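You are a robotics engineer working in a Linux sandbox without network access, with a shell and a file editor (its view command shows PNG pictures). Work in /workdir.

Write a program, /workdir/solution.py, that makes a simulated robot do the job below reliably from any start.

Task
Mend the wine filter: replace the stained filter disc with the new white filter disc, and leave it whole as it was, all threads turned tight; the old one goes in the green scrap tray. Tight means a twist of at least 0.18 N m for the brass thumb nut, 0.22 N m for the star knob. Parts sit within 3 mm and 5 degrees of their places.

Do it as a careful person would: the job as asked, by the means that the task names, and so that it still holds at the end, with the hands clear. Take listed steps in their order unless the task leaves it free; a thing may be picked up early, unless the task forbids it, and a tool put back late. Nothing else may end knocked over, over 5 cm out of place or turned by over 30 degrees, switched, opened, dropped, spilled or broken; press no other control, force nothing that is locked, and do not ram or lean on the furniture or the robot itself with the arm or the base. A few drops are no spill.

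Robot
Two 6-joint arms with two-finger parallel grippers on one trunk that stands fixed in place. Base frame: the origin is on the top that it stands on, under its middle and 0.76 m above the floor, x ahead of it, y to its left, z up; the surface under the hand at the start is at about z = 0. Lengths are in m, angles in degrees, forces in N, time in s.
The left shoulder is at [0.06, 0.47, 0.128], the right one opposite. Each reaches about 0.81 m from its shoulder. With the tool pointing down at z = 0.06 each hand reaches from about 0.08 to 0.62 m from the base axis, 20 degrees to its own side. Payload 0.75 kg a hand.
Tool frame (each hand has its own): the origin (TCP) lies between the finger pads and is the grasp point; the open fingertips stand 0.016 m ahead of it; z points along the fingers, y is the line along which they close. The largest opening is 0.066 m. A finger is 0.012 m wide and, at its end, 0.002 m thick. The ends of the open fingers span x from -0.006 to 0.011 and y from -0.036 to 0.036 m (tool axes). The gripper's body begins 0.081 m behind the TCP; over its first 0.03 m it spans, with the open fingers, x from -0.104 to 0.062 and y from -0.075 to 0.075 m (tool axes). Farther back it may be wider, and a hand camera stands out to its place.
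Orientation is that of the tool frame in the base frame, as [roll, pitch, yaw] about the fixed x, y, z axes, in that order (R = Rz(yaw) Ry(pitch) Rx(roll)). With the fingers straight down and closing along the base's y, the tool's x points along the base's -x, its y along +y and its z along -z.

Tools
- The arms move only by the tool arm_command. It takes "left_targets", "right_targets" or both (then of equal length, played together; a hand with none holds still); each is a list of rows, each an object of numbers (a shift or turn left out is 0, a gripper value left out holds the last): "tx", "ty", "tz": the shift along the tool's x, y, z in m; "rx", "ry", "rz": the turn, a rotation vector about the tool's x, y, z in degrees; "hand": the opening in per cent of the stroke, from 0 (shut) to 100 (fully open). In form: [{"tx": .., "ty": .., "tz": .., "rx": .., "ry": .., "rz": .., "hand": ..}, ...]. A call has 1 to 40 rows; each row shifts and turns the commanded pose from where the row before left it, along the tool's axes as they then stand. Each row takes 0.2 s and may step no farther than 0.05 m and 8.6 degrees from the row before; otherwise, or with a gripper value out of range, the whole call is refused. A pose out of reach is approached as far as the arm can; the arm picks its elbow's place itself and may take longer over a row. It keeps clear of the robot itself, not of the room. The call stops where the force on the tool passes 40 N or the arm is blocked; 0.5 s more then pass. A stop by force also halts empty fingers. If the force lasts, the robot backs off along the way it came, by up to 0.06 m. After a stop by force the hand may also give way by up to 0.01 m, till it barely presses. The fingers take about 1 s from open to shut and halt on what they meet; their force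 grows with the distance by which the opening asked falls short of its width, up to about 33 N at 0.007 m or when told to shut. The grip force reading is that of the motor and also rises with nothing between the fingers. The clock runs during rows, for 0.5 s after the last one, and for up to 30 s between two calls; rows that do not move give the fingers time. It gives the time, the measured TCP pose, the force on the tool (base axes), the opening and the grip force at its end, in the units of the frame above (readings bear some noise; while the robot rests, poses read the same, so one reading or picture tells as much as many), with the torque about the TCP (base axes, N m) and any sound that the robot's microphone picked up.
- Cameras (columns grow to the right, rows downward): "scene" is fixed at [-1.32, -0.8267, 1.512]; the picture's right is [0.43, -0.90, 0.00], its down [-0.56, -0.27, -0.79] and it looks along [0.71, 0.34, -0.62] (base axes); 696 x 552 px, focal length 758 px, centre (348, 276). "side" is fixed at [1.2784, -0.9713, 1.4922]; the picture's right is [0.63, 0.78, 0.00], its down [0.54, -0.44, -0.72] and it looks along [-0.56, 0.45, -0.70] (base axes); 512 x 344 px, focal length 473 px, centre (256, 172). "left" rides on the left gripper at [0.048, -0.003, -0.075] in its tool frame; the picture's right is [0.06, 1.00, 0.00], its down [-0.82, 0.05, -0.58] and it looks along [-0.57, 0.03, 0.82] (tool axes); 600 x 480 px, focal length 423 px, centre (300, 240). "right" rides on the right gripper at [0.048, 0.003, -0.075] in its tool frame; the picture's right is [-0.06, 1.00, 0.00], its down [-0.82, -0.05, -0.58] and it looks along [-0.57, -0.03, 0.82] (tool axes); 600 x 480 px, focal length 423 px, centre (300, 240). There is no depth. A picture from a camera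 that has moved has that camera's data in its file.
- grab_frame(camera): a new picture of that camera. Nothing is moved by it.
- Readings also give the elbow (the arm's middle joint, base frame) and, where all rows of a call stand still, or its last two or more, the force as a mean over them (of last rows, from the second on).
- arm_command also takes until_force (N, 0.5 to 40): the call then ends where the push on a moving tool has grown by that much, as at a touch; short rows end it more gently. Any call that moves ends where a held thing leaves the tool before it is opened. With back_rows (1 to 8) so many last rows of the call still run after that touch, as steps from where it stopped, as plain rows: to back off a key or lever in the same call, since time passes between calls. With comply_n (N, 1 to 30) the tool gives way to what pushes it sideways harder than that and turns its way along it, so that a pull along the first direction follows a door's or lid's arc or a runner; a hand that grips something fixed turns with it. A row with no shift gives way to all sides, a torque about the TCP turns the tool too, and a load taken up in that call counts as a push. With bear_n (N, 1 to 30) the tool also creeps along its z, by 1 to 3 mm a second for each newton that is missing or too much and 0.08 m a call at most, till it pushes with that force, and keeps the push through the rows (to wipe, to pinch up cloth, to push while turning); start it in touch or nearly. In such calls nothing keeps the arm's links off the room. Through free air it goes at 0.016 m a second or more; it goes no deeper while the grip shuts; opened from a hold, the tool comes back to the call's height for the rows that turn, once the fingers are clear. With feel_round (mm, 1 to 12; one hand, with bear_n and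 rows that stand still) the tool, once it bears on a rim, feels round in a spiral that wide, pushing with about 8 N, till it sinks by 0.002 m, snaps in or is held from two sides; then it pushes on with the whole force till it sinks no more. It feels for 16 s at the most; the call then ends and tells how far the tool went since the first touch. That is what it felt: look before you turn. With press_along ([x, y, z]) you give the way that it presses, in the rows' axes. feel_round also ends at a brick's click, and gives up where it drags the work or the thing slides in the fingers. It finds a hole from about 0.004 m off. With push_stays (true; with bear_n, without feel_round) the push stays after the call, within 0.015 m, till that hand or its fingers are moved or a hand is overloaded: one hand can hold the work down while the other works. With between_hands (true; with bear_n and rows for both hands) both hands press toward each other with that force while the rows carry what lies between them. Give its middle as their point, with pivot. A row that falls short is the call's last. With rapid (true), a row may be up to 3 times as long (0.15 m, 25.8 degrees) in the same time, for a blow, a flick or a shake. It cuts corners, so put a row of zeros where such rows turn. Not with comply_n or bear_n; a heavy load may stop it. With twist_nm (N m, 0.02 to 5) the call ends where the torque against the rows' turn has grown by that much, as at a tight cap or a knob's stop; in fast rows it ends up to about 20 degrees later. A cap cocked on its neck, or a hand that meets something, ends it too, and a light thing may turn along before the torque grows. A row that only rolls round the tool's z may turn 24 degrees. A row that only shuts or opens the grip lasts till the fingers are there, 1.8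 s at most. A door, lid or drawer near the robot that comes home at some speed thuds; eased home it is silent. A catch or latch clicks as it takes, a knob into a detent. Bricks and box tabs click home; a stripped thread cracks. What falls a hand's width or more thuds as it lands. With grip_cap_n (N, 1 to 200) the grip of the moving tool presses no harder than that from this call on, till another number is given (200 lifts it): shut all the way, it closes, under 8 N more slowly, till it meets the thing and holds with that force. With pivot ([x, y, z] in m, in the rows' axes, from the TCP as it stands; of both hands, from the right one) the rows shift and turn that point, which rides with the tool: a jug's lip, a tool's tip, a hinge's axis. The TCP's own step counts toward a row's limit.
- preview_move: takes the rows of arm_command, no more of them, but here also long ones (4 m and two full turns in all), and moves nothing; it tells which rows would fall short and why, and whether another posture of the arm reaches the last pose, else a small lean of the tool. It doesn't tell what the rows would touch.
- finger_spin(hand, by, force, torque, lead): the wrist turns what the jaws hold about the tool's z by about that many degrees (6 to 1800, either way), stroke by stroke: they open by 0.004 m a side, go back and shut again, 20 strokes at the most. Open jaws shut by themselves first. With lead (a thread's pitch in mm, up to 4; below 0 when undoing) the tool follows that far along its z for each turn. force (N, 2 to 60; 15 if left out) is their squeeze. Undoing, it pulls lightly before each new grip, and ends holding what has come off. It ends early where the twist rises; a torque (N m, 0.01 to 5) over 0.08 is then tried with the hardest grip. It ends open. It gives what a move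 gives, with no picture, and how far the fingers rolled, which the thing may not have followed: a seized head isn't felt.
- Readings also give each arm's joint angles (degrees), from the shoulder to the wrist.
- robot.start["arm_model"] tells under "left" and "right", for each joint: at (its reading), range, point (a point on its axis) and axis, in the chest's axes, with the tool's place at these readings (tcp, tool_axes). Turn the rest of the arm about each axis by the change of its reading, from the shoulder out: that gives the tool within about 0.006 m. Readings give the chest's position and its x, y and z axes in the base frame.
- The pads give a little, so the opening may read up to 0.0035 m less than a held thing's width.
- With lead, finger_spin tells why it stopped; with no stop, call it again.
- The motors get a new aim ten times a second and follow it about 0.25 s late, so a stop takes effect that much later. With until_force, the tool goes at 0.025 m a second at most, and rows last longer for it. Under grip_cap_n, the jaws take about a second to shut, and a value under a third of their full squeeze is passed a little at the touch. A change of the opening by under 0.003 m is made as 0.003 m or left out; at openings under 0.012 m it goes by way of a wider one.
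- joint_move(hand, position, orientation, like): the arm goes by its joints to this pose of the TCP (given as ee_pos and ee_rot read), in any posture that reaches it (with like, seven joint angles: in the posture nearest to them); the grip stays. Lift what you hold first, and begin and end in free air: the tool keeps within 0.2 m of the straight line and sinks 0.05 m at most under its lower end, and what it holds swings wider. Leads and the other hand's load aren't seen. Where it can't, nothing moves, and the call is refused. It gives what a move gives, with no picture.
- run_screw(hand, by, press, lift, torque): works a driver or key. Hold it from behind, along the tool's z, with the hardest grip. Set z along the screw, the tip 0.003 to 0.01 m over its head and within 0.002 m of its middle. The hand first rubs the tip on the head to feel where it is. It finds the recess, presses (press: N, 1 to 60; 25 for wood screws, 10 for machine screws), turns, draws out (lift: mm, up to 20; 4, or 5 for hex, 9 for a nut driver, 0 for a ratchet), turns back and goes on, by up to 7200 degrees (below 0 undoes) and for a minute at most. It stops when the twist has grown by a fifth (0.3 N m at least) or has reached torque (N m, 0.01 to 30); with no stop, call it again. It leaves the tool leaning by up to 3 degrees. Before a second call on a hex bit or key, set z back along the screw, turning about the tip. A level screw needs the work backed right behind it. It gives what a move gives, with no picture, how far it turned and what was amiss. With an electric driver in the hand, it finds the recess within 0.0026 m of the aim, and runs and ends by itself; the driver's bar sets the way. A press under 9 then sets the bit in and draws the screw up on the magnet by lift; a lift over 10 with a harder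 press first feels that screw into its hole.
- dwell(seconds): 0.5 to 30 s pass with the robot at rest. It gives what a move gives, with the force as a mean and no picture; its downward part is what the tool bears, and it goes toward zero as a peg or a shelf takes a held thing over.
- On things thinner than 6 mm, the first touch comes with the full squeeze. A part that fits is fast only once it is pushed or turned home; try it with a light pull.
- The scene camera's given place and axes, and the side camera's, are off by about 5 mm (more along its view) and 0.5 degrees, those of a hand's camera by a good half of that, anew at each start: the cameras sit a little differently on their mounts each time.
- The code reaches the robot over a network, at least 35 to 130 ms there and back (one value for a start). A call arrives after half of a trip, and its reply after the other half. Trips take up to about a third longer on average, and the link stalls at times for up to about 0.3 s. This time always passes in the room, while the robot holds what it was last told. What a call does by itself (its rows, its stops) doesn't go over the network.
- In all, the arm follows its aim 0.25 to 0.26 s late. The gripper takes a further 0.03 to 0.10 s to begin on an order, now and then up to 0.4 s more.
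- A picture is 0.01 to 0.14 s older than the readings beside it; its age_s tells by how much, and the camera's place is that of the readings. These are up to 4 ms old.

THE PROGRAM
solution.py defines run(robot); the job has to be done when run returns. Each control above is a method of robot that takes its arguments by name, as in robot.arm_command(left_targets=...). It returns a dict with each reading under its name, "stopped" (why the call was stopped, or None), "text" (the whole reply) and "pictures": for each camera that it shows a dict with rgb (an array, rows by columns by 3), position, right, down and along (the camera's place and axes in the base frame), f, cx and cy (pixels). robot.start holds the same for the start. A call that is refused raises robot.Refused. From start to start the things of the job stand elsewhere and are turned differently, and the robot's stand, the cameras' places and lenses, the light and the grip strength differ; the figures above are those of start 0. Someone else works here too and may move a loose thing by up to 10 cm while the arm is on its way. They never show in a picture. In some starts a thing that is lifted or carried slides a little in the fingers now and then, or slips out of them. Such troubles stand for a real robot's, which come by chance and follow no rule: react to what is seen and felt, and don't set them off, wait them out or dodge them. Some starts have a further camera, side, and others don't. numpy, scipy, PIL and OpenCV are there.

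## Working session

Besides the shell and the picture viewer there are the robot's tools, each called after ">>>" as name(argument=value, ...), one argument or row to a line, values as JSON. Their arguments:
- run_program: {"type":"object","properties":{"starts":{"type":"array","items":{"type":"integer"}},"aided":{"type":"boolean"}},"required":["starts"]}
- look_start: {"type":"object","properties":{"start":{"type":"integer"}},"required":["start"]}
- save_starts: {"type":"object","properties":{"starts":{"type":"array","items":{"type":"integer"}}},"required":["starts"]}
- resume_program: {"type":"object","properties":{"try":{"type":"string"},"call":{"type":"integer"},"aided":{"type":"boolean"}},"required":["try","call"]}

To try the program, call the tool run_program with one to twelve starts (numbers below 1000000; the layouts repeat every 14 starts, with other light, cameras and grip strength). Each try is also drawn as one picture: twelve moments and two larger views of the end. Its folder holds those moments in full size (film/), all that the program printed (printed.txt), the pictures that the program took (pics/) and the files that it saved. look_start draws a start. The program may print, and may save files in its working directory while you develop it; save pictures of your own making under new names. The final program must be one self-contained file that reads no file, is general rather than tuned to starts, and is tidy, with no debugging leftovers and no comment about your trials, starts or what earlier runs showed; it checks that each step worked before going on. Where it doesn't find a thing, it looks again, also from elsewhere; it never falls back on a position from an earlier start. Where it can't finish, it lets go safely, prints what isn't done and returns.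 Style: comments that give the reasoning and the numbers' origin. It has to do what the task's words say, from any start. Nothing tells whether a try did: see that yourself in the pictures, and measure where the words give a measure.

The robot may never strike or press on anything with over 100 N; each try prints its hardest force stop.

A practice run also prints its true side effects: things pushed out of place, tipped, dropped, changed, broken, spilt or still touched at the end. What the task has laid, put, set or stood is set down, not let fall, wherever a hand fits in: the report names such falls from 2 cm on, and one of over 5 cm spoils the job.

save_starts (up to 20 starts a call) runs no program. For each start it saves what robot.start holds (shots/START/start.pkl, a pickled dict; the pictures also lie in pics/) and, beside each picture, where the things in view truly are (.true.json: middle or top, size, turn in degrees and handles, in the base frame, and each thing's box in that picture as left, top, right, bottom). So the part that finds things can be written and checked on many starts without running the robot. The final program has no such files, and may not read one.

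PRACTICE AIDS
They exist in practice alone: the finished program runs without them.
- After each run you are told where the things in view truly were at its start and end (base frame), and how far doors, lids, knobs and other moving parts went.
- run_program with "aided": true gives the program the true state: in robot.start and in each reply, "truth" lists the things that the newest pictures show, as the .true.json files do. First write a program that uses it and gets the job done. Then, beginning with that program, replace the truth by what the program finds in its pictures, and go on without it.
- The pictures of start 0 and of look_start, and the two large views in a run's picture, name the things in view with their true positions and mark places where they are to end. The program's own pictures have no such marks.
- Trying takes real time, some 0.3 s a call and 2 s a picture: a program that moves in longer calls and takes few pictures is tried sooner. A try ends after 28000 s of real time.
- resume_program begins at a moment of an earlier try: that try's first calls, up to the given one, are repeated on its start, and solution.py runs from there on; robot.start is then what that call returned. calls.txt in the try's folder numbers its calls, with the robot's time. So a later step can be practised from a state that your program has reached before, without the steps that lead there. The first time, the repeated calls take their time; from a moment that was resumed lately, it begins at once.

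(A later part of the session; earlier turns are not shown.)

```bash
cd /workdir && ls && wc -l src/*.py
```

```text
__pycache__
build.py
dbgsol.py
dg.sh
dq.sh
ed.py
ex_carry.py
ex_chaos.py
ex_drop.py
ex_rec.py
hook.py
knob.cnt
mock.py
mont.py
off.py
off2.py
old
pics
pv.py
rec.cnt
rest.cnt
runs
scen.txt
shots
solution.py
src
start0
t_d.py
t_dome.py
t_dome2.py
t_knob.py
t_ly.py
t_ly2.py
t_reg.py
t_tint.py
t_v.py
t_z.py
v
vz.py
  418 src/a_vision.py
  384 src/b_arm.py
  682 src/c_job.py
 1484 total
```

```bash
cd /workdir && cat src/a_vision.py
```

```text
"""Mend the wine filter: replace its stained disc with the new one.

The filter is a stack on a threaded rod: base, lower disc, stained disc, thumb nut, clear dome, star knob. The left arm
takes off knob, dome and nut and sets them down. The right arm, on the tray's side, scraps the stained disc. The left
arm then puts on the new disc, the nut, the dome and the knob.

The bores leave about a millimetre of play, while the arms' readings are off by millimetres and degrees. Therefore:
- each arm first calibrates itself with its hand camera on a disc;
- a part is found by fitting its round edges in that camera's picture, last of all right before it is gripped;
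- each small move is aimed anew from the readings, with the lead that the joints' friction needs.
The force readings are mostly friction, so a touch is told from the hand not getting on. A part that has slipped or
been moved is looked for however it lies, stood on its spot again, and the step is repeated.

Lengths are in m, angles in rad, twists in N m. A part's place is the middle of its top.
"""
from collections import namedtuple
from functools import partial
from itertools import chain, islice, product

import cv2
import numpy as np
from scipy.optimize import least_squares
from scipy.spatial.transform import Rotation
from hook import Proxy, say, saw, mm  #D

UP = np.array([0.0, 0.0, 1.0])
LEVEL = np.array([1.0, 1.0, 0.0])
RAD = np.pi / 180


# ---------------------------------------------------------------- Geometry

def turn(vector):
    """Rotation matrix of a rotation vector (radians)."""
    return cv2.Rodrigues(np.asarray(vector, float))[0]


def turn_of(matrix):
    """Rotation vector (radians) of a rotation matrix."""
    return Rotation.from_matrix(matrix).as_rotvec()


def between(a, b):
    """The least rotation that takes the direction a to the direction b."""
    across = np.cross(a, b)
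    return turn(across / max(np.linalg.norm(across), 1e-9) * angle_between(a, b))


def angle_between(a, b):
    return np.arctan2(np.linalg.norm(np.cross(a, b)), a @ b)


def unit(vector):
    return vector / np.linalg.norm(vector, axis=-1, keepdims=True)


def toward(angle):
    return np.array([np.cos(angle), np.sin(angle), 0.0])


def apart(a, b):
    """Level distance between places."""
    return np.linalg.norm((a - b)[..., :2], axis=-1)


def at_height(place, z):
    return np.r_[place[:2], z]


def gaps(points, solids):
    """How far each point is from the nearest of some upright cylinders (x, y, radius, bottom, top); below 0 inside."""
    solids, points = np.array(solids), points[..., None, :]
    beyond_ends = np.maximum(solids[:, 3] - points[..., 2], points[..., 2] - solids[:, 4])
    beyond_side = np.hypot(points[..., 0] - solids[:, 0], points[..., 1] - solids[:, 1]) - solids[:, 2]
    return np.maximum(beyond_side, beyond_ends).min(axis=-1)


# ---------------------------------------------------------------- Pictures

def sample(image, pixels):
    """Bilinear values of an image at an (n, m, 2) array of pixel places."""
    return cv2.remap(image, pixels.astype(np.float32), None, cv2.INTER_LINEAR, borderMode=cv2.BORDER_REPLICATE)


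def table_colour(rgb):
    """The grey of the table top: leaving out the dark fingers, the bluer half of the pixels (wood and fruit are warm)."""
    pixels = rgb[::4, ::4].reshape(-1, 3).astype(float) + 1
    pixels = pixels[pixels.mean(axis=1) > 80]
    cool = pixels[:, 2] / pixels[:, 0]
    return np.median(pixels[cool > np.median(cool)], axis=0)


class View:
    """A picture with the place and axes (right, down, along) of its camera; hidden marks the fingers' pixels."""

    def __init__(self, picture, grey, axes, place, hidden=None):
        self.f, self.centre = picture["f"], np.array([picture["cx"] - 0.5, picture["cy"] - 0.5])
        self.axes, self.place = axes, place
        self.raw = picture["rgb"]  #D
        # Dividing by the table's grey cancels light and colour cast; the slight blur evens out the grain. Differences
        # of logarithms ignore shadows, and the 0.08 keeps the grain of dark pixels out of them.
        rgb = cv2.GaussianBlur(picture["rgb"].astype(np.float32), (0, 0), 0.7) / grey.astype(np.float32)
        red, green, blue = cv2.split(np.log(cv2.GaussianBlur(rgb, (0, 0), 0.8) + 0.08))
        self.channel = {
            "colour": rgb,
            "bright": np.minimum(rgb.max(axis=2) + 1.5 * np.ptp(rgb, axis=2), 1.1),  # low only on black: the knob
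            "cream": (rgb[..., 0] + rgb[..., 1]) / 2 - 0.75 * rgb[..., 2],  # a white disc's face, not its grey rim or hub
            "red": red - green,  # the stained face
            "yellow": green - blue,  # brass
            "green": green - np.maximum(red, blue),  # the tray
        }
        # The dome's wall makes the table some 7 % more yellow. Neutral greys do too, but they also look redder.
        yellow, red = (cv2.GaussianBlur(self.channel[name], (0, 0), 1.5) for name in ("yellow", "red"))
        self.channel["tinted"] = ((abs(yellow - 0.075) < 0.045) & (abs(red) < 0.028)).astype(np.float32)
        self.free = np.ones(rgb.shape[:2], np.float32)
        if hidden is not None:
            self.free[hidden] = 0
        self.free[:3] = self.free[-3:] = self.free[:, :3] = self.free[:, -3:] = 0

    def project(self, points):
        local = (points - self.place) @ self.axes
        return self.centre + self.f * local[..., :2] / np.maximum(local[..., 2:], 1e-3)

    def off_ray(self, point, other):
        """How far point lies from the line of sight to other."""
        return np.linalg.norm(np.cross(point - self.place, unit(other - self.place)))

    def on_level(self, pixels, z):
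        """Where the rays of these pixels meet the level z."""
        rays = np.c_[(pixels - self.centre) / self.f, np.ones(len(pixels))] @ self.axes.T
        return self.place + rays * ((z - self.place[2]) / np.minimum(rays[:, 2:], -1e-3))

    def from_above(self, middle, reach, cell):
        """Pixel places of a level square grid about middle: rows along x, columns along y."""
        steps = np.arange(-round(reach / cell), round(reach / cell) + 1) * cell
        grid = np.stack(np.meshgrid(steps, steps, [0.0], indexing="ij"), axis=-1)[:, :, 0]
        return self.project(middle + grid), steps

    def edges(self, pixels, normals, channel, sign, width):
        """The strongest edge within width pixels along each normal: its offset, its step, and whether it's in sight."""
        along = np.arange(-width - 1.5, width + 1.6, 0.5)
        places = pixels[:, None] + along[None, :, None] * normals[:, None]
        profile = sample(self.channel[channel], places)
        step = profile[:, 4:] - profile[:, :-4]  # across 2 px, the width of a blurred edge
        if sign:
            step = sign * step
        else:
            step = np.sqrt((np.atleast_3d(step) ** 2).mean(axis=2))
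        along = along[2:-2]
        free = sample(self.free, places)[:, 2:-2] > 0.99
        # Of like edges the nearer one wins; a parabola through the peak places it between the samples.
        best = np.argmax((step * free * (1 - 0.4 * (along / width) ** 2))[:, 1:-1], axis=1) + 1
        rows = np.arange(len(best))
        before, peak, after = (step[rows, best + k] for k in (-1, 0, 1))
        offset = along[best] + 0.25 * np.clip((before - after) / np.minimum(before - 2 * peak + after, -1e-6), -2, 2)
        return offset, peak * free[rows, best], free[:, len(along) // 2]


# ---------------------------------------------------------------- The parts

class Ring:
    """An edge round an upright part's axis, at a height over its top (so mostly below 0).

    sign: +1 where the channel rises outward, -1 where it falls, 0 for either. half: +1 for the side toward the camera
    alone, -1 for the far side. step: the least change that counts, above the channel's grain. coarse: whether the edge
    is plain enough to search by. lobes: how far the knob's six lobes stand out.
    """

    def __init__(self, radius, height, channel, sign, half=0, step=0.04, coarse=True, lobes=0.0):
        self.radius, self.height, self.channel, self.sign = radius, height, channel, sign
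        self.half, self.step, self.coarse = half, step, coarse
        angle = np.linspace(0, 2 * np.pi, int(np.clip(radius * 3000, 36, 96)), endpoint=False)
        self.radial = np.c_[np.cos(angle), np.sin(angle), 0 * angle]
        self.points = (radius + lobes * np.cos(6 * angle))[:, None] * self.radial + UP * height
        self.outward = unit(np.cross(np.roll(self.points, -1, 0) - np.roll(self.points, 1, 0), UP))

    def shown(self, eye):
        return self.half * ((eye - self.points) * self.outward).sum(1) >= 0


class Rim(Ring):
    """A ring seen from any side: the part's own solids tell what shows of it. outline: only where it bounds the part."""
    # Steps along the line of sight, close enough not to miss a disc's plate.
    RAY = np.array([0.002, 0.005, 0.009, 0.015, 0.024, 0.036])[:, None, None]

    def __init__(self, solids, *ring, outline=False, **options):
        super().__init__(*ring, **options)
        self.solids, self.ray = solids, np.r_[self.RAY, -self.RAY] if outline else self.RAY

    def shown(self, eye):
        points = self.radius * self.radial + UP * self.height
        return gaps(points + self.ray * unit(eye - points), self.solids).min(axis=0) > -0.0004


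class Part:
    """A part of the filter. Its sizes are triangulated from close pictures of it; heights count from its top.

    solids: its shape, as cylinders. rings, rims: its edges when upright, and when it lies anyhow. width: the opening
    that is read while it is held. depth: how far the fingertips go down it, about 1 mm short of what lies below.
    seat: its top's height over the table in the whole filter. grasp: the height to take it at when it lies askew.
    waist: the height about which it looks alike when turned over. phases: turns (degrees) from which to fit its lobes.
    pitch, thread: its thread's pitch and the length that it runs down. tight: the twist that the task asks for.
    """

    def __init__(self, name, solids, rings, rims, width, depth, seat, grasp, waist,
                 blob=None, phases=(0,), pitch=0.0, thread=0.0, tight=0.0):
        self.name, self.solids, self.seat = name, solids, seat
        self.radius, self.height = max(solid[2] for solid in solids), -min(solid[3] for solid in solids)
        self.width, self.depth, self.grasp, self.waist = width, depth, grasp, waist
        self.rings, self.rims, self.blob, self.phases = rings, rims, blob or rings, phases
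        self.pitch, self.thread, self.tight = pitch, thread, tight
        around = np.array([toward(angle) for angle in np.arange(0, 360, 20) * RAD])
        self.hull = np.concatenate([radius * around + UP * end for _, _, radius, *ends in solids for end in ends])


def disc(name, channel, seat):
    """A plate 100 mm across, with a narrow grey rim, on a hub 30 mm across."""
    solids = [(0, 0, 0.015, -0.028, 0), (0, 0, 0.05, -0.0248, -0.0162)]
    rings = [Ring(0.0472, -0.0166, channel, -1, -1), Ring(0.0475, -0.0157, channel, -1, 1),
             Ring(0.0151, 0, channel, 1, -1), Ring(0.015, -0.0133, channel, 1, 1),
             Ring(0.05, -0.0157, "colour", 0, -1, coarse=False), Ring(0.015, 0, "colour", 0, 1, coarse=False)]
    step = 0.15 if channel == "red" else 0.04
    rims = [Rim(solids, 0.0474, -0.0162, channel, -1, step=step), Rim(solids, 0.0474, -0.0246, channel, -1, step=step),
            Rim(solids, 0.015, -0.0133, channel, 1, step=step), Rim(solids, 0.015, -0.0276, channel, 1, step=step),
            Rim(solids, 0.015, 0, "colour", 0)]
    return Part(name, solids, rings, rims, width=0.0286, depth=0.0123, seat=seat, grasp=-0.006, waist=-0.0204)


def nut():
    """A knurled brass cylinder with an M12 thread."""
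    solids = [(0, 0, 0.0154, -0.015, 0)]
    rings = [Ring(0.0154, 0, "yellow", -1, -1, step=0.1), Ring(0.0153, 0, "colour", 0, 1),
             Ring(0.0154, -0.0148, "yellow", -1, 1, step=0.1, coarse=False)]
    rims = [rim for end in (0, -0.015) for rim in (Rim(solids, 0.0154, end, "yellow", -1, step=0.1, outline=True),
                                                   Rim(solids, 0.0062, end, "colour", 0, coarse=False))]
    return Part("thumb nut", solids, rings, rims, width=0.0286, depth=0.0132, seat=0.105, grasp=-0.0075, waist=-0.0075,
                pitch=0.00175, thread=0.0105, tight=0.18)


def dome():
    """Held, and placed exactly, by its steel neck; the faint tint of its clear wall tells how it lies."""
    solids = [(0, 0, 0.018, -0.0125, 0), (0, 0, 0.045, -0.03, -0.0125), (0, 0, 0.063, -0.096, -0.03)]
    rings = [Ring(0.018, 0, "colour", 0, step=0.02), Ring(0.0067, 0, "colour", 0, step=0.02),
             Ring(0.018, -0.0125, "colour", 0, 1, step=0.02, coarse=False)]
    rims = [Rim(solids, radius, height, "yellow", -1, step=0.012, outline=True)
            for radius, height in ((0.045, -0.0125), (0.063, -0.03), (0.063, -0.096))]
    rims += [Rim(solids[:1], radius, end, "colour", 0, step=0.02, coarse=False) for radius in (0.018, 0.0067) for end in (0, -0.0125)]
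    return Part("dome", solids, rings, rims, width=0.0351, depth=0.0117, seat=0.126, grasp=-0.006, waist=-0.054,
                blob=[Ring(0.064, -0.054, "tinted", -1, step=0.2)])


def knob():
    """A black six-lobed head on a shank with an M8 thread. Only its outline shows."""
    solids = [(0, 0, 0.02, -0.0135, -0.0038), (0, 0, 0.012, -0.027, 0)]
    rings = [Ring(0.0202, -0.0038, "bright", 1, -1, step=0.08, lobes=0.0018),
             Ring(0.0199, -0.0135, "bright", 1, 1, step=0.05, lobes=0.0019)]
    rims = [Rim(solids, radius, height, "bright", 1, step=0.08, lobes=lobes, outline=True)
            for radius, height, lobes in ((0.0202, -0.0038, 0.0018), (0.02, -0.0135, 0.0019), (0.012, -0.027, 0))]
    return Part("star knob", solids, rings, rims, width=0.039, depth=0.023, seat=0.153, grasp=-0.009, waist=-0.0087,
                phases=(0, 15, 30, 45), pitch=0.00125, thread=0.0075, tight=0.22)


LOWER, OLD, NEW = disc("lower disc", "cream", 0.062), disc("stained disc", "red", 0.090), disc("new disc", "cream", 0.090)
NUT, DOME, KNOB = nut(), dome(), knob()


# ---------------------------------------------------------------- Finding the parts

class Fit(namedtuple("Fit", "top axes share")):
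    """A part's pose (the middle of its top, its axes) and the share of its edges that the pictures bear out."""

    @property
    def tilt(self):
        return angle_between(self.axes[:, 2], UP)

    def at(self, height):
        return self.top + self.axes[:, 2] * height

    def turned_over(self, part):
        return Fit(self.at(2 * part.waist), self.axes * [1, -1, -1], self.share)


def best_first(fits):
    return sorted(fits, key=lambda fit: -fit.share)


def search(view, rings, middle, reach, cell, count=4, blur=1.5):
    """The likeliest places of an upright part's top on the level of middle.

    Seen from above, each ring is a circle of known size, which is correlated with the picture's slopes. These are
    capped, so that a whole faint ring outweighs a piece of a stark edge.
    """
    total = 0
    for ring in (ring for ring in rings if ring.coarse):
        pad = int(ring.radius / cell) + 3
        pixels, steps = view.from_above(middle + UP * ring.height, (round(reach / cell) + pad) * cell, cell)
        plane = np.atleast_3d(cv2.GaussianBlur(sample(view.channel[ring.channel], pixels), (0, 0), blur))
        free = cv2.erode(sample(view.free, pixels), np.ones((5, 5)))
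        slope = np.array(np.gradient(plane, axis=(0, 1))) * blur * 2.5
        size = np.sqrt((slope ** 2).sum(axis=0).mean(axis=2))
        slope *= (free / np.maximum(size, 2 * ring.step))[..., None]
        angles = np.linspace(0, 2 * np.pi, 240, endpoint=False)
        out = np.c_[np.cos(angles), np.sin(angles)]
        if ring.half:
            out = out[ring.half * out @ (view.place - middle)[:2] > 0]
        if ring.sign:
            fields, weights = slope, ring.sign * out
        else:  # doubling the angle makes opposite slopes count alike
            fields = [slope[0] ** 2 - slope[1] ** 2, 2 * slope[0] * slope[1]]
            weights = np.c_[out[:, 0] ** 2 - out[:, 1] ** 2, 2 * out[:, 0] * out[:, 1]]
        for field, weight in zip(fields, weights.T):
            kernel = np.zeros((2 * pad + 1, 2 * pad + 1), np.float32)
            np.add.at(kernel, tuple(np.round(pad + out * ring.radius / cell).astype(int).T), weight / len(out))
            total = total + cv2.matchTemplate(field.mean(axis=2).astype(np.float32), kernel, cv2.TM_CCORR)
    # A whole ring scores about 1.
    peaks = np.argwhere((total == cv2.dilate(total, np.ones((11, 11)))) & (total > max(0.5 * total.max(), 0.1)))
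    peaks = sorted(peaks, key=lambda peak: -total[tuple(peak)])[:count]
    return [middle + np.r_[steps[peak + pad], 0] for peak in peaks]


def refine(views, rings, top, axes, give, lean, widths=(8, 5, 3, 2, 2)):
    """Fit the rings to the edges within ever fewer pixels (widths) of them; an edge within 1 px bears the fit out.
    The part may lie about give off in height and lean off its axis."""
    first_top, first_axes = top, axes
    prior = 1 / np.array([0.02, 0.02, give, lean, lean, 0.3]) ** 2
    for width in widths:
        found, expected, in_sight = [], 0, 0
        for view, ring in product(views, rings):
            shown = ring.shown((view.place - top) @ axes)
            if not shown.any() or width > 3 and not ring.coarse:
                continue
            points, outward = top + ring.points[shown] @ axes.T, ring.outward[shown] @ axes.T
            pixels = view.project(points)
            moves = np.stack([view.project(points + 1e-5 * way) - pixels for way in np.eye(3)], axis=2) / 1e-5
            tangents = np.einsum("npk,nk->np", moves, np.cross(axes[:, 2], outward))
            normals = unit(np.c_[tangents[:, 1], -tangents[:, 0]])
            normals *= np.sign(np.einsum("np,npk,nk->n", normals, moves, outward))[:, None]
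            slopes = np.einsum("np,npk->nk", normals, moves)
            offset, step, free = view.edges(pixels, normals, ring.channel, ring.sign, width)
            use = free & (step > ring.step)
            expected, in_sight = expected + len(points), in_sight + free.sum()
            found.append(np.c_[ring.points[shown], slopes, (slopes * points).sum(1) + offset][use])
        if sum(map(len, found)) < 12:  # twice the six unknowns
            return Fit(top, axes, 0.0)
        points, slopes, wanted = np.split(np.concatenate(found), (3, 6), axis=1)

        def misses():
            return (slopes * (top + points @ axes.T)).sum(1) - wanted[:, 0]

        # Gauss-Newton with Cauchy weights against stray edges; 0.25 as neighbouring edge points err alike.
        for _ in range(4):
            miss, jacobian = misses(), np.c_[slopes, np.cross(points @ axes.T, slopes)]
            weight = 0.25 / (1 + (miss / max(0.5, width / 4)) ** 2)
            drift = np.r_[0, 0, top[2] - first_top[2], np.cross(first_axes[:, 2], axes[:, 2])[:2], 0]
            x = -np.linalg.solve(jacobian.T @ (jacobian * weight[:, None]) + np.diag(prior),
                                 jacobian.T @ (weight * miss) + prior * drift)
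            top, axes = top + x[:3], turn(x[3:]) @ axes
    # What the fingers hide doesn't count against a fit, unless it is over half of it.
    return Fit(top, axes, (np.abs(misses()) < 1.0).sum() / max(in_sight, expected / 2))


def find(view, part, guess, reach, give=0.003, lean=0.002, least=0.5):
    """The upright part's fit within reach of guess, or None. The part itself bears out 0.7 to 1 of its edges;
    other things, well under a half."""
    best = Fit(guess, np.eye(3), 0.0)
    for rise in (0, -1.7 * give, 1.7 * give):
        for top in search(view, part.rings, guess + UP * rise, reach, 0.001 if reach < 0.04 else 0.002):
            for phase in part.phases:
                fit = refine([view], part.rings, top, turn(UP * phase * RAD), give, lean,
                             (14, 10, 6, 3, 2, 2) if lean > 0.01 else (8, 5, 3, 2, 2))
                best = best_first([best, fit])[0]
        if best.share > 0.7:
            break
    say("  find", part.name, mm(best.top), "d", mm(best.top - guess), "share %.2f" % best.share, (best.axes[:2, 2] / RAD).round(1))  #D
    return best if best.share > least else None


def lying_ways():
    """Axes for a part that lies anyhow, some 30 degrees apart."""
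    for tilt in np.arange(0, 181, 30) * RAD:
        for heading in np.linspace(0, 2 * np.pi, max(1, round(12 * np.sin(tilt))), endpoint=False):
            yield turn(toward(heading) * tilt)


def find_lying(view, part, guess, reach, count):
    """Fits of the part, however it lies, with its waist near guess. Blurred rings pick out blobs of its size."""
    size, fits = part.blob[0].radius, []
    for top in search(view, part.blob, guess - UP * part.waist, reach, size / 8, count):
        blob = top + UP * part.waist
        width = int(0.4 * size * view.f / np.linalg.norm(blob - view.place)) + 2
        rough = [refine([view], part.rims, blob - axes[:, 2] * part.waist, axes, 0.02, 0.4, (width, width // 2 + 2, 4))
                 for axes in lying_ways()]
        for fit in best_first(rough)[:4]:
            fits += [refine([view], part.rims, way.top, way.axes @ turn(UP * phase * RAD), 0.02, 0.4, (10, 6, 4, 3, 2))
                     for way in (fit, fit.turned_over(part)) for phase in part.phases[::2]]
    return best_first(fits)


def agree(views, part, fit):
    """The fit that suits all the views; its share is the mean of what each view makes of it."""
    fit = refine(views, part.rims, fit.top, fit.axes, 0.03, 0.5, (14, 10, 6, 4, 3))
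    shares = [refine([view], part.rims, fit.top, fit.axes, 0.001, 0.02, (3, 2)).share for view in views]
    return fit._replace(share=np.mean(shares))


def find_tray(view, z):
    """The middle of what shows of the green tray on a table at height z, or None; and whether that is all of it."""
    green = cv2.morphologyEx(((view.channel["green"] > 0.12) * view.free).astype(np.uint8), cv2.MORPH_CLOSE, np.ones((5, 5)))
    piece = None
    for outline in sorted(cv2.findContours(green, cv2.RETR_EXTERNAL, cv2.CHAIN_APPROX_NONE)[0], key=len)[::-1][:3]:
        # The tray is 0.15 m square and 0.028 high, with a floor 4 mm thick. Taken at half height it looks a little larger.
        middle, sides, _ = cv2.minAreaRect(view.on_level(outline[:, 0], z + 0.014)[:, :2].astype(np.float32))
        say("  tray", mm(np.array(middle)), mm(np.array(sides)))  #D
        if 0.14 < min(sides) and max(sides) < 0.21:
            return np.r_[middle, z + 0.004], True
        if piece is None and 0.03 < min(sides) and max(sides) < 0.21:
            piece = np.r_[middle, z + 0.004]
    return piece, False
```

```bash
cd /workdir && cat src/b_arm.py
```

```text
# ---------------------------------------------------------------- An arm

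class Failed(Exception):
    """A step can't be done."""


class Lost(Failed):
    """A part is out of sight or out of reach; trying again won't help."""


class Slipped(Failed):
    """The held part has left the fingers."""


def finger_edges(opening):
    """Three straight edges of each finger's outline in the tool frame, each with the side that the finger is on.
    The tips are 0.016 ahead of the TCP; widths and slopes are triangulated from the hand camera at several openings."""
    along = np.linspace(0, 1, 20)[:, None]
    for side in (-1, 1):
        y = side * opening / 2
        yield np.array([0.0070, y, 0.016]) + along * [-0.007, 0, 0], side
        yield np.array([-0.0014, y, 0.016]) + (0.003 + 0.037 * along) * [-0.355, side * 0.10, -1], side
        yield np.array([0.0084, y + side * 0.0021, 0.016]) + (0.003 + 0.02 * along) * [0.20, side * 0.435, -1], -side


def orthogonal(matrix):
    u, _, v = np.linalg.svd(matrix)
    return u @ v


class Arm:
    """An arm's model, calibration and motion. Moves are planned in joint angles q, where its errors and friction lie.

    errors: the offsets of the six joints, a shift of the whole arm (3), a shift (3) and a tilt (2) of the camera.
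    leads: how far a command has to lie off each joint's angle to move it forward (first row) or back (second row).
    """
    # From the arm model: wrist centre to TCP, and shoulder to wrist centre (6 mm short of full stretch).
    WRIST, REACH = 0.2, 0.6

    def __init__(self, robot, side):
        self.robot, self.side = robot, side
        start = robot.start
        model, chest, picture = start["arm_model"][side], np.array(start["chest position"]), start["pictures"][side]
        # Seven joints are listed, one of them a dummy. The last counts anticlockwise from above with the fingers down.
        self.live = [j for j, axis in enumerate(model["axis"]) if any(axis)]
        self.model_axes, self.model_tcp = orthogonal(np.array(model["tool_axes"]).T), np.array(model["tcp"]) + chest
        self.sense = np.r_[np.ones(5), -np.sign(model["axis"][self.live[5]] @ self.model_axes[:, 2])]
        self.joint_axes = unit(np.array(model["axis"])[self.live]) * self.sense[:, None]
        self.joint_points = np.array(model["point"])[self.live] + chest
        self.q_model = np.array(model["at"])[self.live] * self.sense * RAD
        self.limits = np.array(model["range"])[self.live] * self.sense[:, None] * RAD
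        self.shoulder = self.joint_points[1]
        self.inward = -np.sign(self.shoulder[1])
        self.errors = np.zeros(14)
        # First guesses, which follow() corrects: friction either way, and the centimetre of sag at shoulder and elbow.
        self.leads = np.array([[0.3, -0.3, 0.0, 0.2, 0.3, 0.3], [-0.3, -1.8, -1.1, -0.2, -0.3, -0.3]]) * RAD
        self.load = None
        self.read(start)
        self.q_told = self.q
        tcp, axes, _ = self.fk(self.q)
        self.camera_axes = orthogonal(axes.T @ np.array([picture["right"], picture["down"], picture["along"]]).T)
        self.camera_place = axes.T @ (picture["position"] - tcp)
        self.grey = table_colour(picture["rgb"])
        self.mark_fingers(picture)

    def fk(self, q):
        """TCP, tool axes and Jacobian of the arm model at joint angles q."""
        axes, shift, ways, points = np.eye(3), np.zeros(3), [], []
        for way, point, angle in zip(self.joint_axes, self.joint_points, q - self.q_model):
            ways.append(axes @ way)
            points.append(axes @ point + shift)
            step = turn(way * angle)
            axes, shift = axes @ step, shift + axes @ (point - step @ point)
        tcp = axes @ self.model_tcp + shift
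        return tcp, axes @ self.model_axes, np.r_[np.cross(ways, tcp - np.array(points)).T, np.array(ways).T]

    def ik(self, tcp, axes, q):
        for _ in range(40):
            now, now_axes, jacobian = self.fk(q)
            miss = np.r_[tcp - now, turn_of(axes @ now_axes.T)]
            if np.abs(miss).max() < 2e-5:
                return q
            step = np.linalg.solve(jacobian.T @ jacobian + 1e-6 * np.eye(6), jacobian.T @ miss)
            q = q + step * min(1, 0.3 / np.abs(step).max())
        return None

    def read(self, reply):
        """Take in a reply. The angles read to 0.1 degree, a millimetre at the hand; the TCP's place refines them."""
        q = np.array(reply[self.side + "_joint angles"])[self.live] * self.sense * RAD
        axes = Rotation.from_euler("xyz", reply[self.side + "_ee_rot"], degrees=True).as_matrix()
        fine = self.ik(np.array(reply[self.side + "_ee_pos"]), axes, q)
        self.q = q if fine is None else fine
        self.opening = reply[self.side + "_grip_width"]
        self.twist = reply[self.side + "_ft_torque"][2]

    def pose(self, q=None, errors=None):
        """Where the TCP and the tool axes truly are."""
        q, errors = self.q if q is None else q, self.errors if errors is None else errors
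        tcp, axes, _ = self.fk(q + errors[:6])
        return tcp + errors[6:9], axes

    @property
    def tcp(self):
        return self.pose()[0]

    @property
    def axes(self):
        return self.pose()[1]

    def joints_for(self, tcp, axes, near):
        """The angles nearest to near for a true pose, 3 degrees inside the joints' ranges to leave room for the leads."""
        q = self.ik(tcp - self.errors[6:9], axes, near + self.errors[:6])
        if q is not None:
            q = q - self.errors[:6]
            allowed = np.clip(q, self.limits.min(axis=1) + 3 * RAD, self.limits.max(axis=1) - 3 * RAD)
            if np.abs(q - allowed).max() < 8 * RAD:
                return allowed
        raise Failed("a pose is out of the %s arm's reach" % self.side)

    def bearing(self, place):
        return np.arctan2(*(place - self.shoulder)[1::-1])

    def down(self, place, spin=0.0, lean=0.0):
        """Tool axes at place, fingers down. Spin 0 has the camera looking away from the shoulder; a lean tips the
        fingers toward the camera's side and leaves the line along which they close level."""
        return turn(UP * (self.bearing(place) + spin)) @ np.diag([-1.0, 1.0, -1.0]) @ turn([0, lean, 0])

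    def reaches(self, tcp, spin, lean):
        """Whether the arm can lean so above tcp and go down to it, clear of the stretched wrist (where IK flips)."""
        q = self.q * [1, 1, 1, 0, 1, 1] + [self.bearing(tcp) - self.bearing(self.tcp), 0, 0, 0, 0, spin - self.spin(*self.pose())]
        above = at_height(tcp, max(tcp[2] + 0.05, 0.2))
        try:
            for place, share in ((above, 0), (above, 0.5), (above, 1), (tcp + UP * 0.03, 1), (tcp, 1)):
                axes = self.down(tcp, spin, lean * share)
                q = self.joints_for(self.in_reach(place, axes), axes, q)
                if q[4] < 20 * RAD or abs(q[3]) > 100 * RAD:
                    return False
        except Failed:
            return False
        return np.linalg.norm(self.pose(q)[0] - tcp) < 0.001 and abs(q[5]) < 168 * RAD

    def spin(self, place, axes):
        """The spin, as down() counts it, of these tool axes at place."""
        closing = turn(-UP * self.bearing(place)) @ axes[:, 1]
        return np.arctan2(-closing[0], closing[1])

    def in_reach(self, tcp, axes):
        """tcp, drawn toward the shoulder as far as the arm's length asks."""
        wrist = tcp - self.errors[6:9] - self.WRIST * axes[:, 2] - self.shoulder
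        beyond = np.hypot(*wrist[:2]) - np.sqrt(self.REACH ** 2 - wrist[2] ** 2)
        return tcp - unit(wrist * LEVEL) * max(beyond, 0)

    # The camera and the calibration

    def mount(self, errors):
        """The camera's place and axes in the tool frame."""
        return self.camera_place + errors[9:12], turn([errors[12], errors[13], 0]) @ self.camera_axes

    def camera(self, q=None, errors=None):
        tcp, axes = self.pose(q, errors)
        place, own_axes = self.mount(self.errors if errors is None else errors)
        return tcp + axes @ place, axes @ own_axes

    def mark_fingers(self, picture):
        """Find where the camera sits on the hand from the outline of the open fingers."""
        # The fingers are black; all that is lighter than 120 of 255 counts as the same background.
        view = View(picture, np.full(3, 120.0), None, None)
        view.channel["light"] = np.minimum(view.channel["colour"].max(axis=2), 1)
        for width in (30, 20, 10, 4, 2):
            view.place, view.axes = self.mount(self.errors)
            marks = []
            for points, sign in finger_edges(self.opening):
                pixels = view.project(points)
                tangent = unit(pixels[-1] - pixels[0])
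                normals = np.tile([-tangent[1], tangent[0]], (len(points), 1))
                offset, step, _ = view.edges(pixels, normals, "light", sign, width)
                use = step > 0.1
                marks.append((points[use], (pixels + offset[:, None] * normals)[use], normals[use]))
            self.own_view, self.finger_marks = view, [np.concatenate(column) for column in zip(*marks)]
            self.errors[9:12] = least_squares(lambda x: self.finger_misses(np.r_[np.zeros(9), x, 0, 0]), self.errors[9:12],
                                              loss="cauchy", f_scale=max(0.5, width / 5), x_scale=1e-3).x
        say("marks", self.side, (np.abs(self.finger_misses(self.errors)) < 1.5).sum(), mm(self.errors[9:12]))  #D

    def own_pixels(self, points, errors):
        self.own_view.place, self.own_view.axes = self.mount(errors)
        return self.own_view.project(points)

    def finger_misses(self, errors):
        points, pixels, normals = self.finger_marks
        return ((self.own_pixels(points, errors) - pixels) * normals).sum(1)

    def look(self):
        picture = self.robot.grab_frame(camera=self.side)["pictures"][self.side]
        saw(self)  #D
        return self.view_of(picture)

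    def view_of(self, picture):
        """The picture from where the camera truly is, with the fingers (finger_edges, drawn on to their roots) masked."""
        fingers = np.zeros(picture["rgb"].shape[:2], np.uint8)
        outline = np.array([[-0.0014, 0, 0.016], [0.0084, 0, 0.016], [0.0084, 0.0021, 0.016], [0.0204, 0.0282, -0.044],
                            [0.0204, 0.03, -0.058], [-0.027, 0.03, -0.058], [-0.027, 0.0072, -0.056]])
        for side in (-1, 1):
            pixels = self.own_pixels((outline + [0, self.opening / 2, 0]) * [1, side, 1], self.errors)
            cv2.fillPoly(fingers, [np.round(pixels).astype(np.int32)], 1)
        place, axes = self.camera()
        return View(picture, self.grey, axes, place, cv2.dilate(fingers, np.ones((9, 9))) > 0)

    def calibrate(self, sightings):
        """Fit the errors to sightings (joint angles, top and axis in the camera's axes) of one level disc.
        Gives the disc's top and the worst miss."""
        # How large the errors may be, by the robot's data: 2 to 6 degrees at the hand, millimetres at the camera.
        spread = np.r_[np.array([3, 2, 2, 5, 3, 5]) * RAD, [0.01] * 3, [0.004] * 3, [0.3 * RAD] * 2]

        def misses(x):
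            errors, top, out = x[:14], x[14:], []
            for q, seen, axis in sightings:
                place, axes = self.camera(q, errors)
                off = seen - (top - place) @ axes
                # Half a pixel is 0.4 mm and 0.25 degrees at the disc, and more along the line of sight. The last
                # term pins the frame, which the sightings leave free, to where the hand is read to be.
                out += [(off - 0.6 * (off @ unit(seen)) * unit(seen)) / 0.0004, (axes @ axis)[:2] / (0.25 * RAD),
                        (self.pose(q, errors)[0] - self.fk(q)[0]) / (0.008 * len(sightings) ** 0.5)]
            return np.concatenate(out + [errors / spread, self.finger_misses(errors) / 3])

        place, axes = self.camera(sightings[-1][0])
        scale = np.r_[spread, [0.01] * 3]
        rough = least_squares(misses, np.r_[self.errors, place + axes @ sightings[-1][1]], x_scale=scale, max_nfev=8)
        fit = least_squares(misses, rough.x, loss="soft_l1", x_scale=scale, max_nfev=6)
        self.errors = fit.x[:14]
        return fit.x[14:], 0.0004 * np.abs(fit.fun[:8 * len(sightings)].reshape(-1, 8)[:, :3]).max()

    # Moving

    def rows_between(self, q, next_q):
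        """The row from q to next_q, halved till it is within a row's limits (0.05 m, 8.6 degrees, 24 of roll alone)."""
        (tcp, axes, _), (next_tcp, next_axes, _) = self.fk(q), self.fk(next_q)
        shift, turning = axes.T @ (next_tcp - tcp), turn_of(axes.T @ next_axes) / RAD
        if np.linalg.norm(shift) > 0.048 or np.linalg.norm(turning) > (8.4 if np.any(q[:5] != next_q[:5]) else 23):
            return self.rows_between(q, (q + next_q) / 2) + self.rows_between((q + next_q) / 2, next_q)
        return [dict(zip(("tx", "ty", "tz", "rx", "ry", "rz"), map(float, np.r_[shift, turning])))]

    def send(self, told, hand=None, still=1, **options):
        """Command these joint angles row by row. False if the robot stopped the call."""
        rows = []
        for q in told:
            rows += self.rows_between(self.q_told, q)
            self.q_told = q
        rows += [{} for _ in range(still)]
        if hand is not None:
            rows[0]["hand"] = hand
        for k in range(0, len(rows), 40):
            reply = self.robot.arm_command(**{self.side + "_targets": rows[k:k + 40]}, **options)
            self.read(reply)
            if reply["stopped"] or "out of reach" in reply["text"]:
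                self.q_told = self.q
                break
        # The pads give by 3.5 mm at most; 8 mm under the part's width they hold nothing.
        if self.load and ("left the tool" in reply["text"] or self.opening < self.load.width - 0.008):
            part, self.load = self.load, None
            raise Slipped("the %s slipped from the fingers" % part.name)
        return not reply["stopped"]

    def wake(self):
        """A move by joints to where the arm is: from here on the commanded angles are known."""
        self.q_told = self.q + self.leads.mean(axis=0)
        tcp, axes, _ = self.fk(self.q_told)
        like = np.zeros(7)
        like[self.live] = self.q * self.sense / RAD
        self.read(self.robot.joint_move(hand=self.side, position=tcp.tolist(), like=like.tolist(),
                                        orientation=Rotation.from_matrix(axes).as_euler("xyz", degrees=True).tolist()))

    def follow(self, path, gain=0.6):
        """Run through wanted joint angles, each told with the lead that friction and weight need. A share (gain) of
        what a joint then falls short goes into its lead; a joint that isn't to move keeps its command."""
        last, lead, way, told = self.q, self.q_told - self.q, np.zeros(6, int), []
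        for q in path:
            moves = np.abs(q - last) > 0.02 * RAD
            way = np.where(moves, np.sign(q - last), way).astype(int)
            lead = np.where(moves, np.where(way > 0, *self.leads), lead)
            last = np.where(moves, q, last)
            told.append(last + lead)
        if not self.send(told):
            return False
        short = np.clip(last - self.q, -RAD, RAD) * gain
        self.leads += [short * (way > 0), short * (way < 0)]
        # Friction is never nil: the forward lead stays above the backward one.
        overlap = np.maximum(self.leads[1] - self.leads[0] + 0.15 * RAD, 0)
        self.leads += [overlap * (way < 0), -overlap * (way > 0)]
        return True

    def move(self, places, axes, step=0.03):
        """Straight moves through free air to one place or by way of several, kept within the arm's reach. The hand
        turns during the longest leg; a large spin is made first, as rows that only roll go three times as fast."""
        places = np.atleast_2d(places)
        change = self.spin(places[-1], axes) - self.spin(*self.pose())
        if abs(change) > 45 * RAD:
            self.roll(np.clip(self.q[5] + change, -165 * RAD, 165 * RAD) - self.q[5])
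        start, first = self.pose()
        legs = np.diff(np.r_[[start], places], axis=0)
        turning = np.argmax(apart(legs, 0))
        path = [self.q]
        for leg, place in enumerate(places):
            swing = (self.bearing(places[-1]) - self.bearing(start)) * (leg == turning)
            rest = turn_of(first.T @ turn(-UP * swing) @ axes) * (leg == turning)
            count = int(max(np.linalg.norm(legs[leg]) / step, (abs(swing) + np.linalg.norm(rest)) / (6 * RAD))) + 1
            for k in range(1, count + 1):
                way = turn(UP * swing * k / count) @ first @ turn(rest * k / count)
                path.append(self.joints_for(self.in_reach(place - legs[leg] * (1 - k / count), way), way, path[-1]))
            first = way
            path.append(path[-1])
        if not self.follow(path[1:-1]):
            self.relax()
            raise Failed("the %s hand met something" % self.side)
        say(self.side[0], "move", mm(places[-1]), "miss", mm(self.tcp - places[-1]), (turn_of(self.axes @ axes.T) / RAD).round(1))  #D

    def nudge(self, tcp, axes):
        """One small step. The wrist joints stay put for slight errors of angle, and the big joints make up for it."""
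        now, now_axes = self.pose()
        jacobian = self.fk(self.q + self.errors[:6])[2]
        step = np.linalg.solve(jacobian, np.r_[tcp - now, turn_of(axes @ now_axes.T)])
        step[3:] *= np.abs(step[3:]) > np.array([0.4, 0.2, 1.0]) * RAD
        step[:3] += np.linalg.solve(jacobian[:3, :3], tcp - now - jacobian[:3] @ step)
        count = int(np.abs(step).max() / (4 * RAD)) + 1
        done = self.follow([self.q + step * (k + 1) / count for k in range(count)])
        say("    nudge", mm(tcp), mm(self.tcp - tcp), (turn_of(self.axes @ axes.T) / RAD).round(1))  #D
        return done

    def slide(self, tcp, axes, step=0.004, give=0.011, play=0.0):
        """Straight up or down to tcp in short steps, each aimed anew. False where something is in the way: the hand
        has fallen short by give in all, which at the arm's 0.7 N/mm is a push of some newtons. Within play of the
        line the hand isn't steered, so that the rod can guide a part."""
        way, short, free = np.sign(tcp[2] - self.tcp[2]), 0, None
        while way * (tcp[2] - self.tcp[2]) > 0.001:
            now = self.tcp
            if short == 0:
                free = self.leads.copy()
            asked = min(step, way * (tcp[2] - now[2]))
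            done = self.nudge(at_height(tcp + np.clip(now - tcp, -play, play), now[2] + way * asked), axes)
            gained = way * (self.tcp[2] - now[2])
            short = 0 if gained > min(0.6 * asked, 0.003) else short + asked - gained
            if short > give or not done:
                self.leads = free  # what they have grown by was the obstacle, not friction
                say("  blocked at", mm(self.tcp))  #D
                return False
        return True

    def settle(self, tcp, axes):
        """Home in on a grip pose. The filter's base is light and loose: a grip that is 2 mm off its axis rocks it."""
        near = np.array([0.0006, 0.0009, 0.0015])
        for attempt in range(10):
            if np.all(np.abs((self.tcp - tcp) @ self.axes) < near * max(1, attempt / 5)):
                return True
            self.nudge(tcp, axes)
        say("  UNSETTLED", mm(self.tcp - tcp))  #D
        return False

    def press(self, depth):
        """Aim so much lower, to keep a held part down on its thread."""
        self.follow([self.joints_for(self.tcp - UP * depth, self.axes, self.q)], gain=0)

    def relax(self):
        """Stop pushing: the middle of the leads just carries the arm's weight."""
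        self.send([self.q + self.leads.mean(axis=0)])

    def roll(self, angle, rate=20, **options):
        """Turn the last joint alone, by rate degrees a row, so that the tool's axis stays where it is."""
        count = int(abs(angle) / (rate * RAD)) + 1
        done = self.send([self.q_told + np.r_[np.zeros(5), angle * (k + 1) / count] for k in range(count)], **options)
        say("  roll", round(angle / RAD), "q6 %.1f lead %.2f" % (self.q[5] / RAD, (self.q_told - self.q)[5] / RAD), mm(self.tcp), "T", self.twist, self.opening)  #D
        return done

    def shut_on(self, part):
        """Shut the fingers; whether the opening is then the part's width."""
        self.send([], hand=0)
        say("  grip", self.opening, mm(self.tcp))  #D
        self.load = part if -0.004 < self.opening - part.width < 0.006 else None
        return self.load is part

    def let_go(self):
        self.relax()
        self.load = None
        self.send([], hand=100)
```

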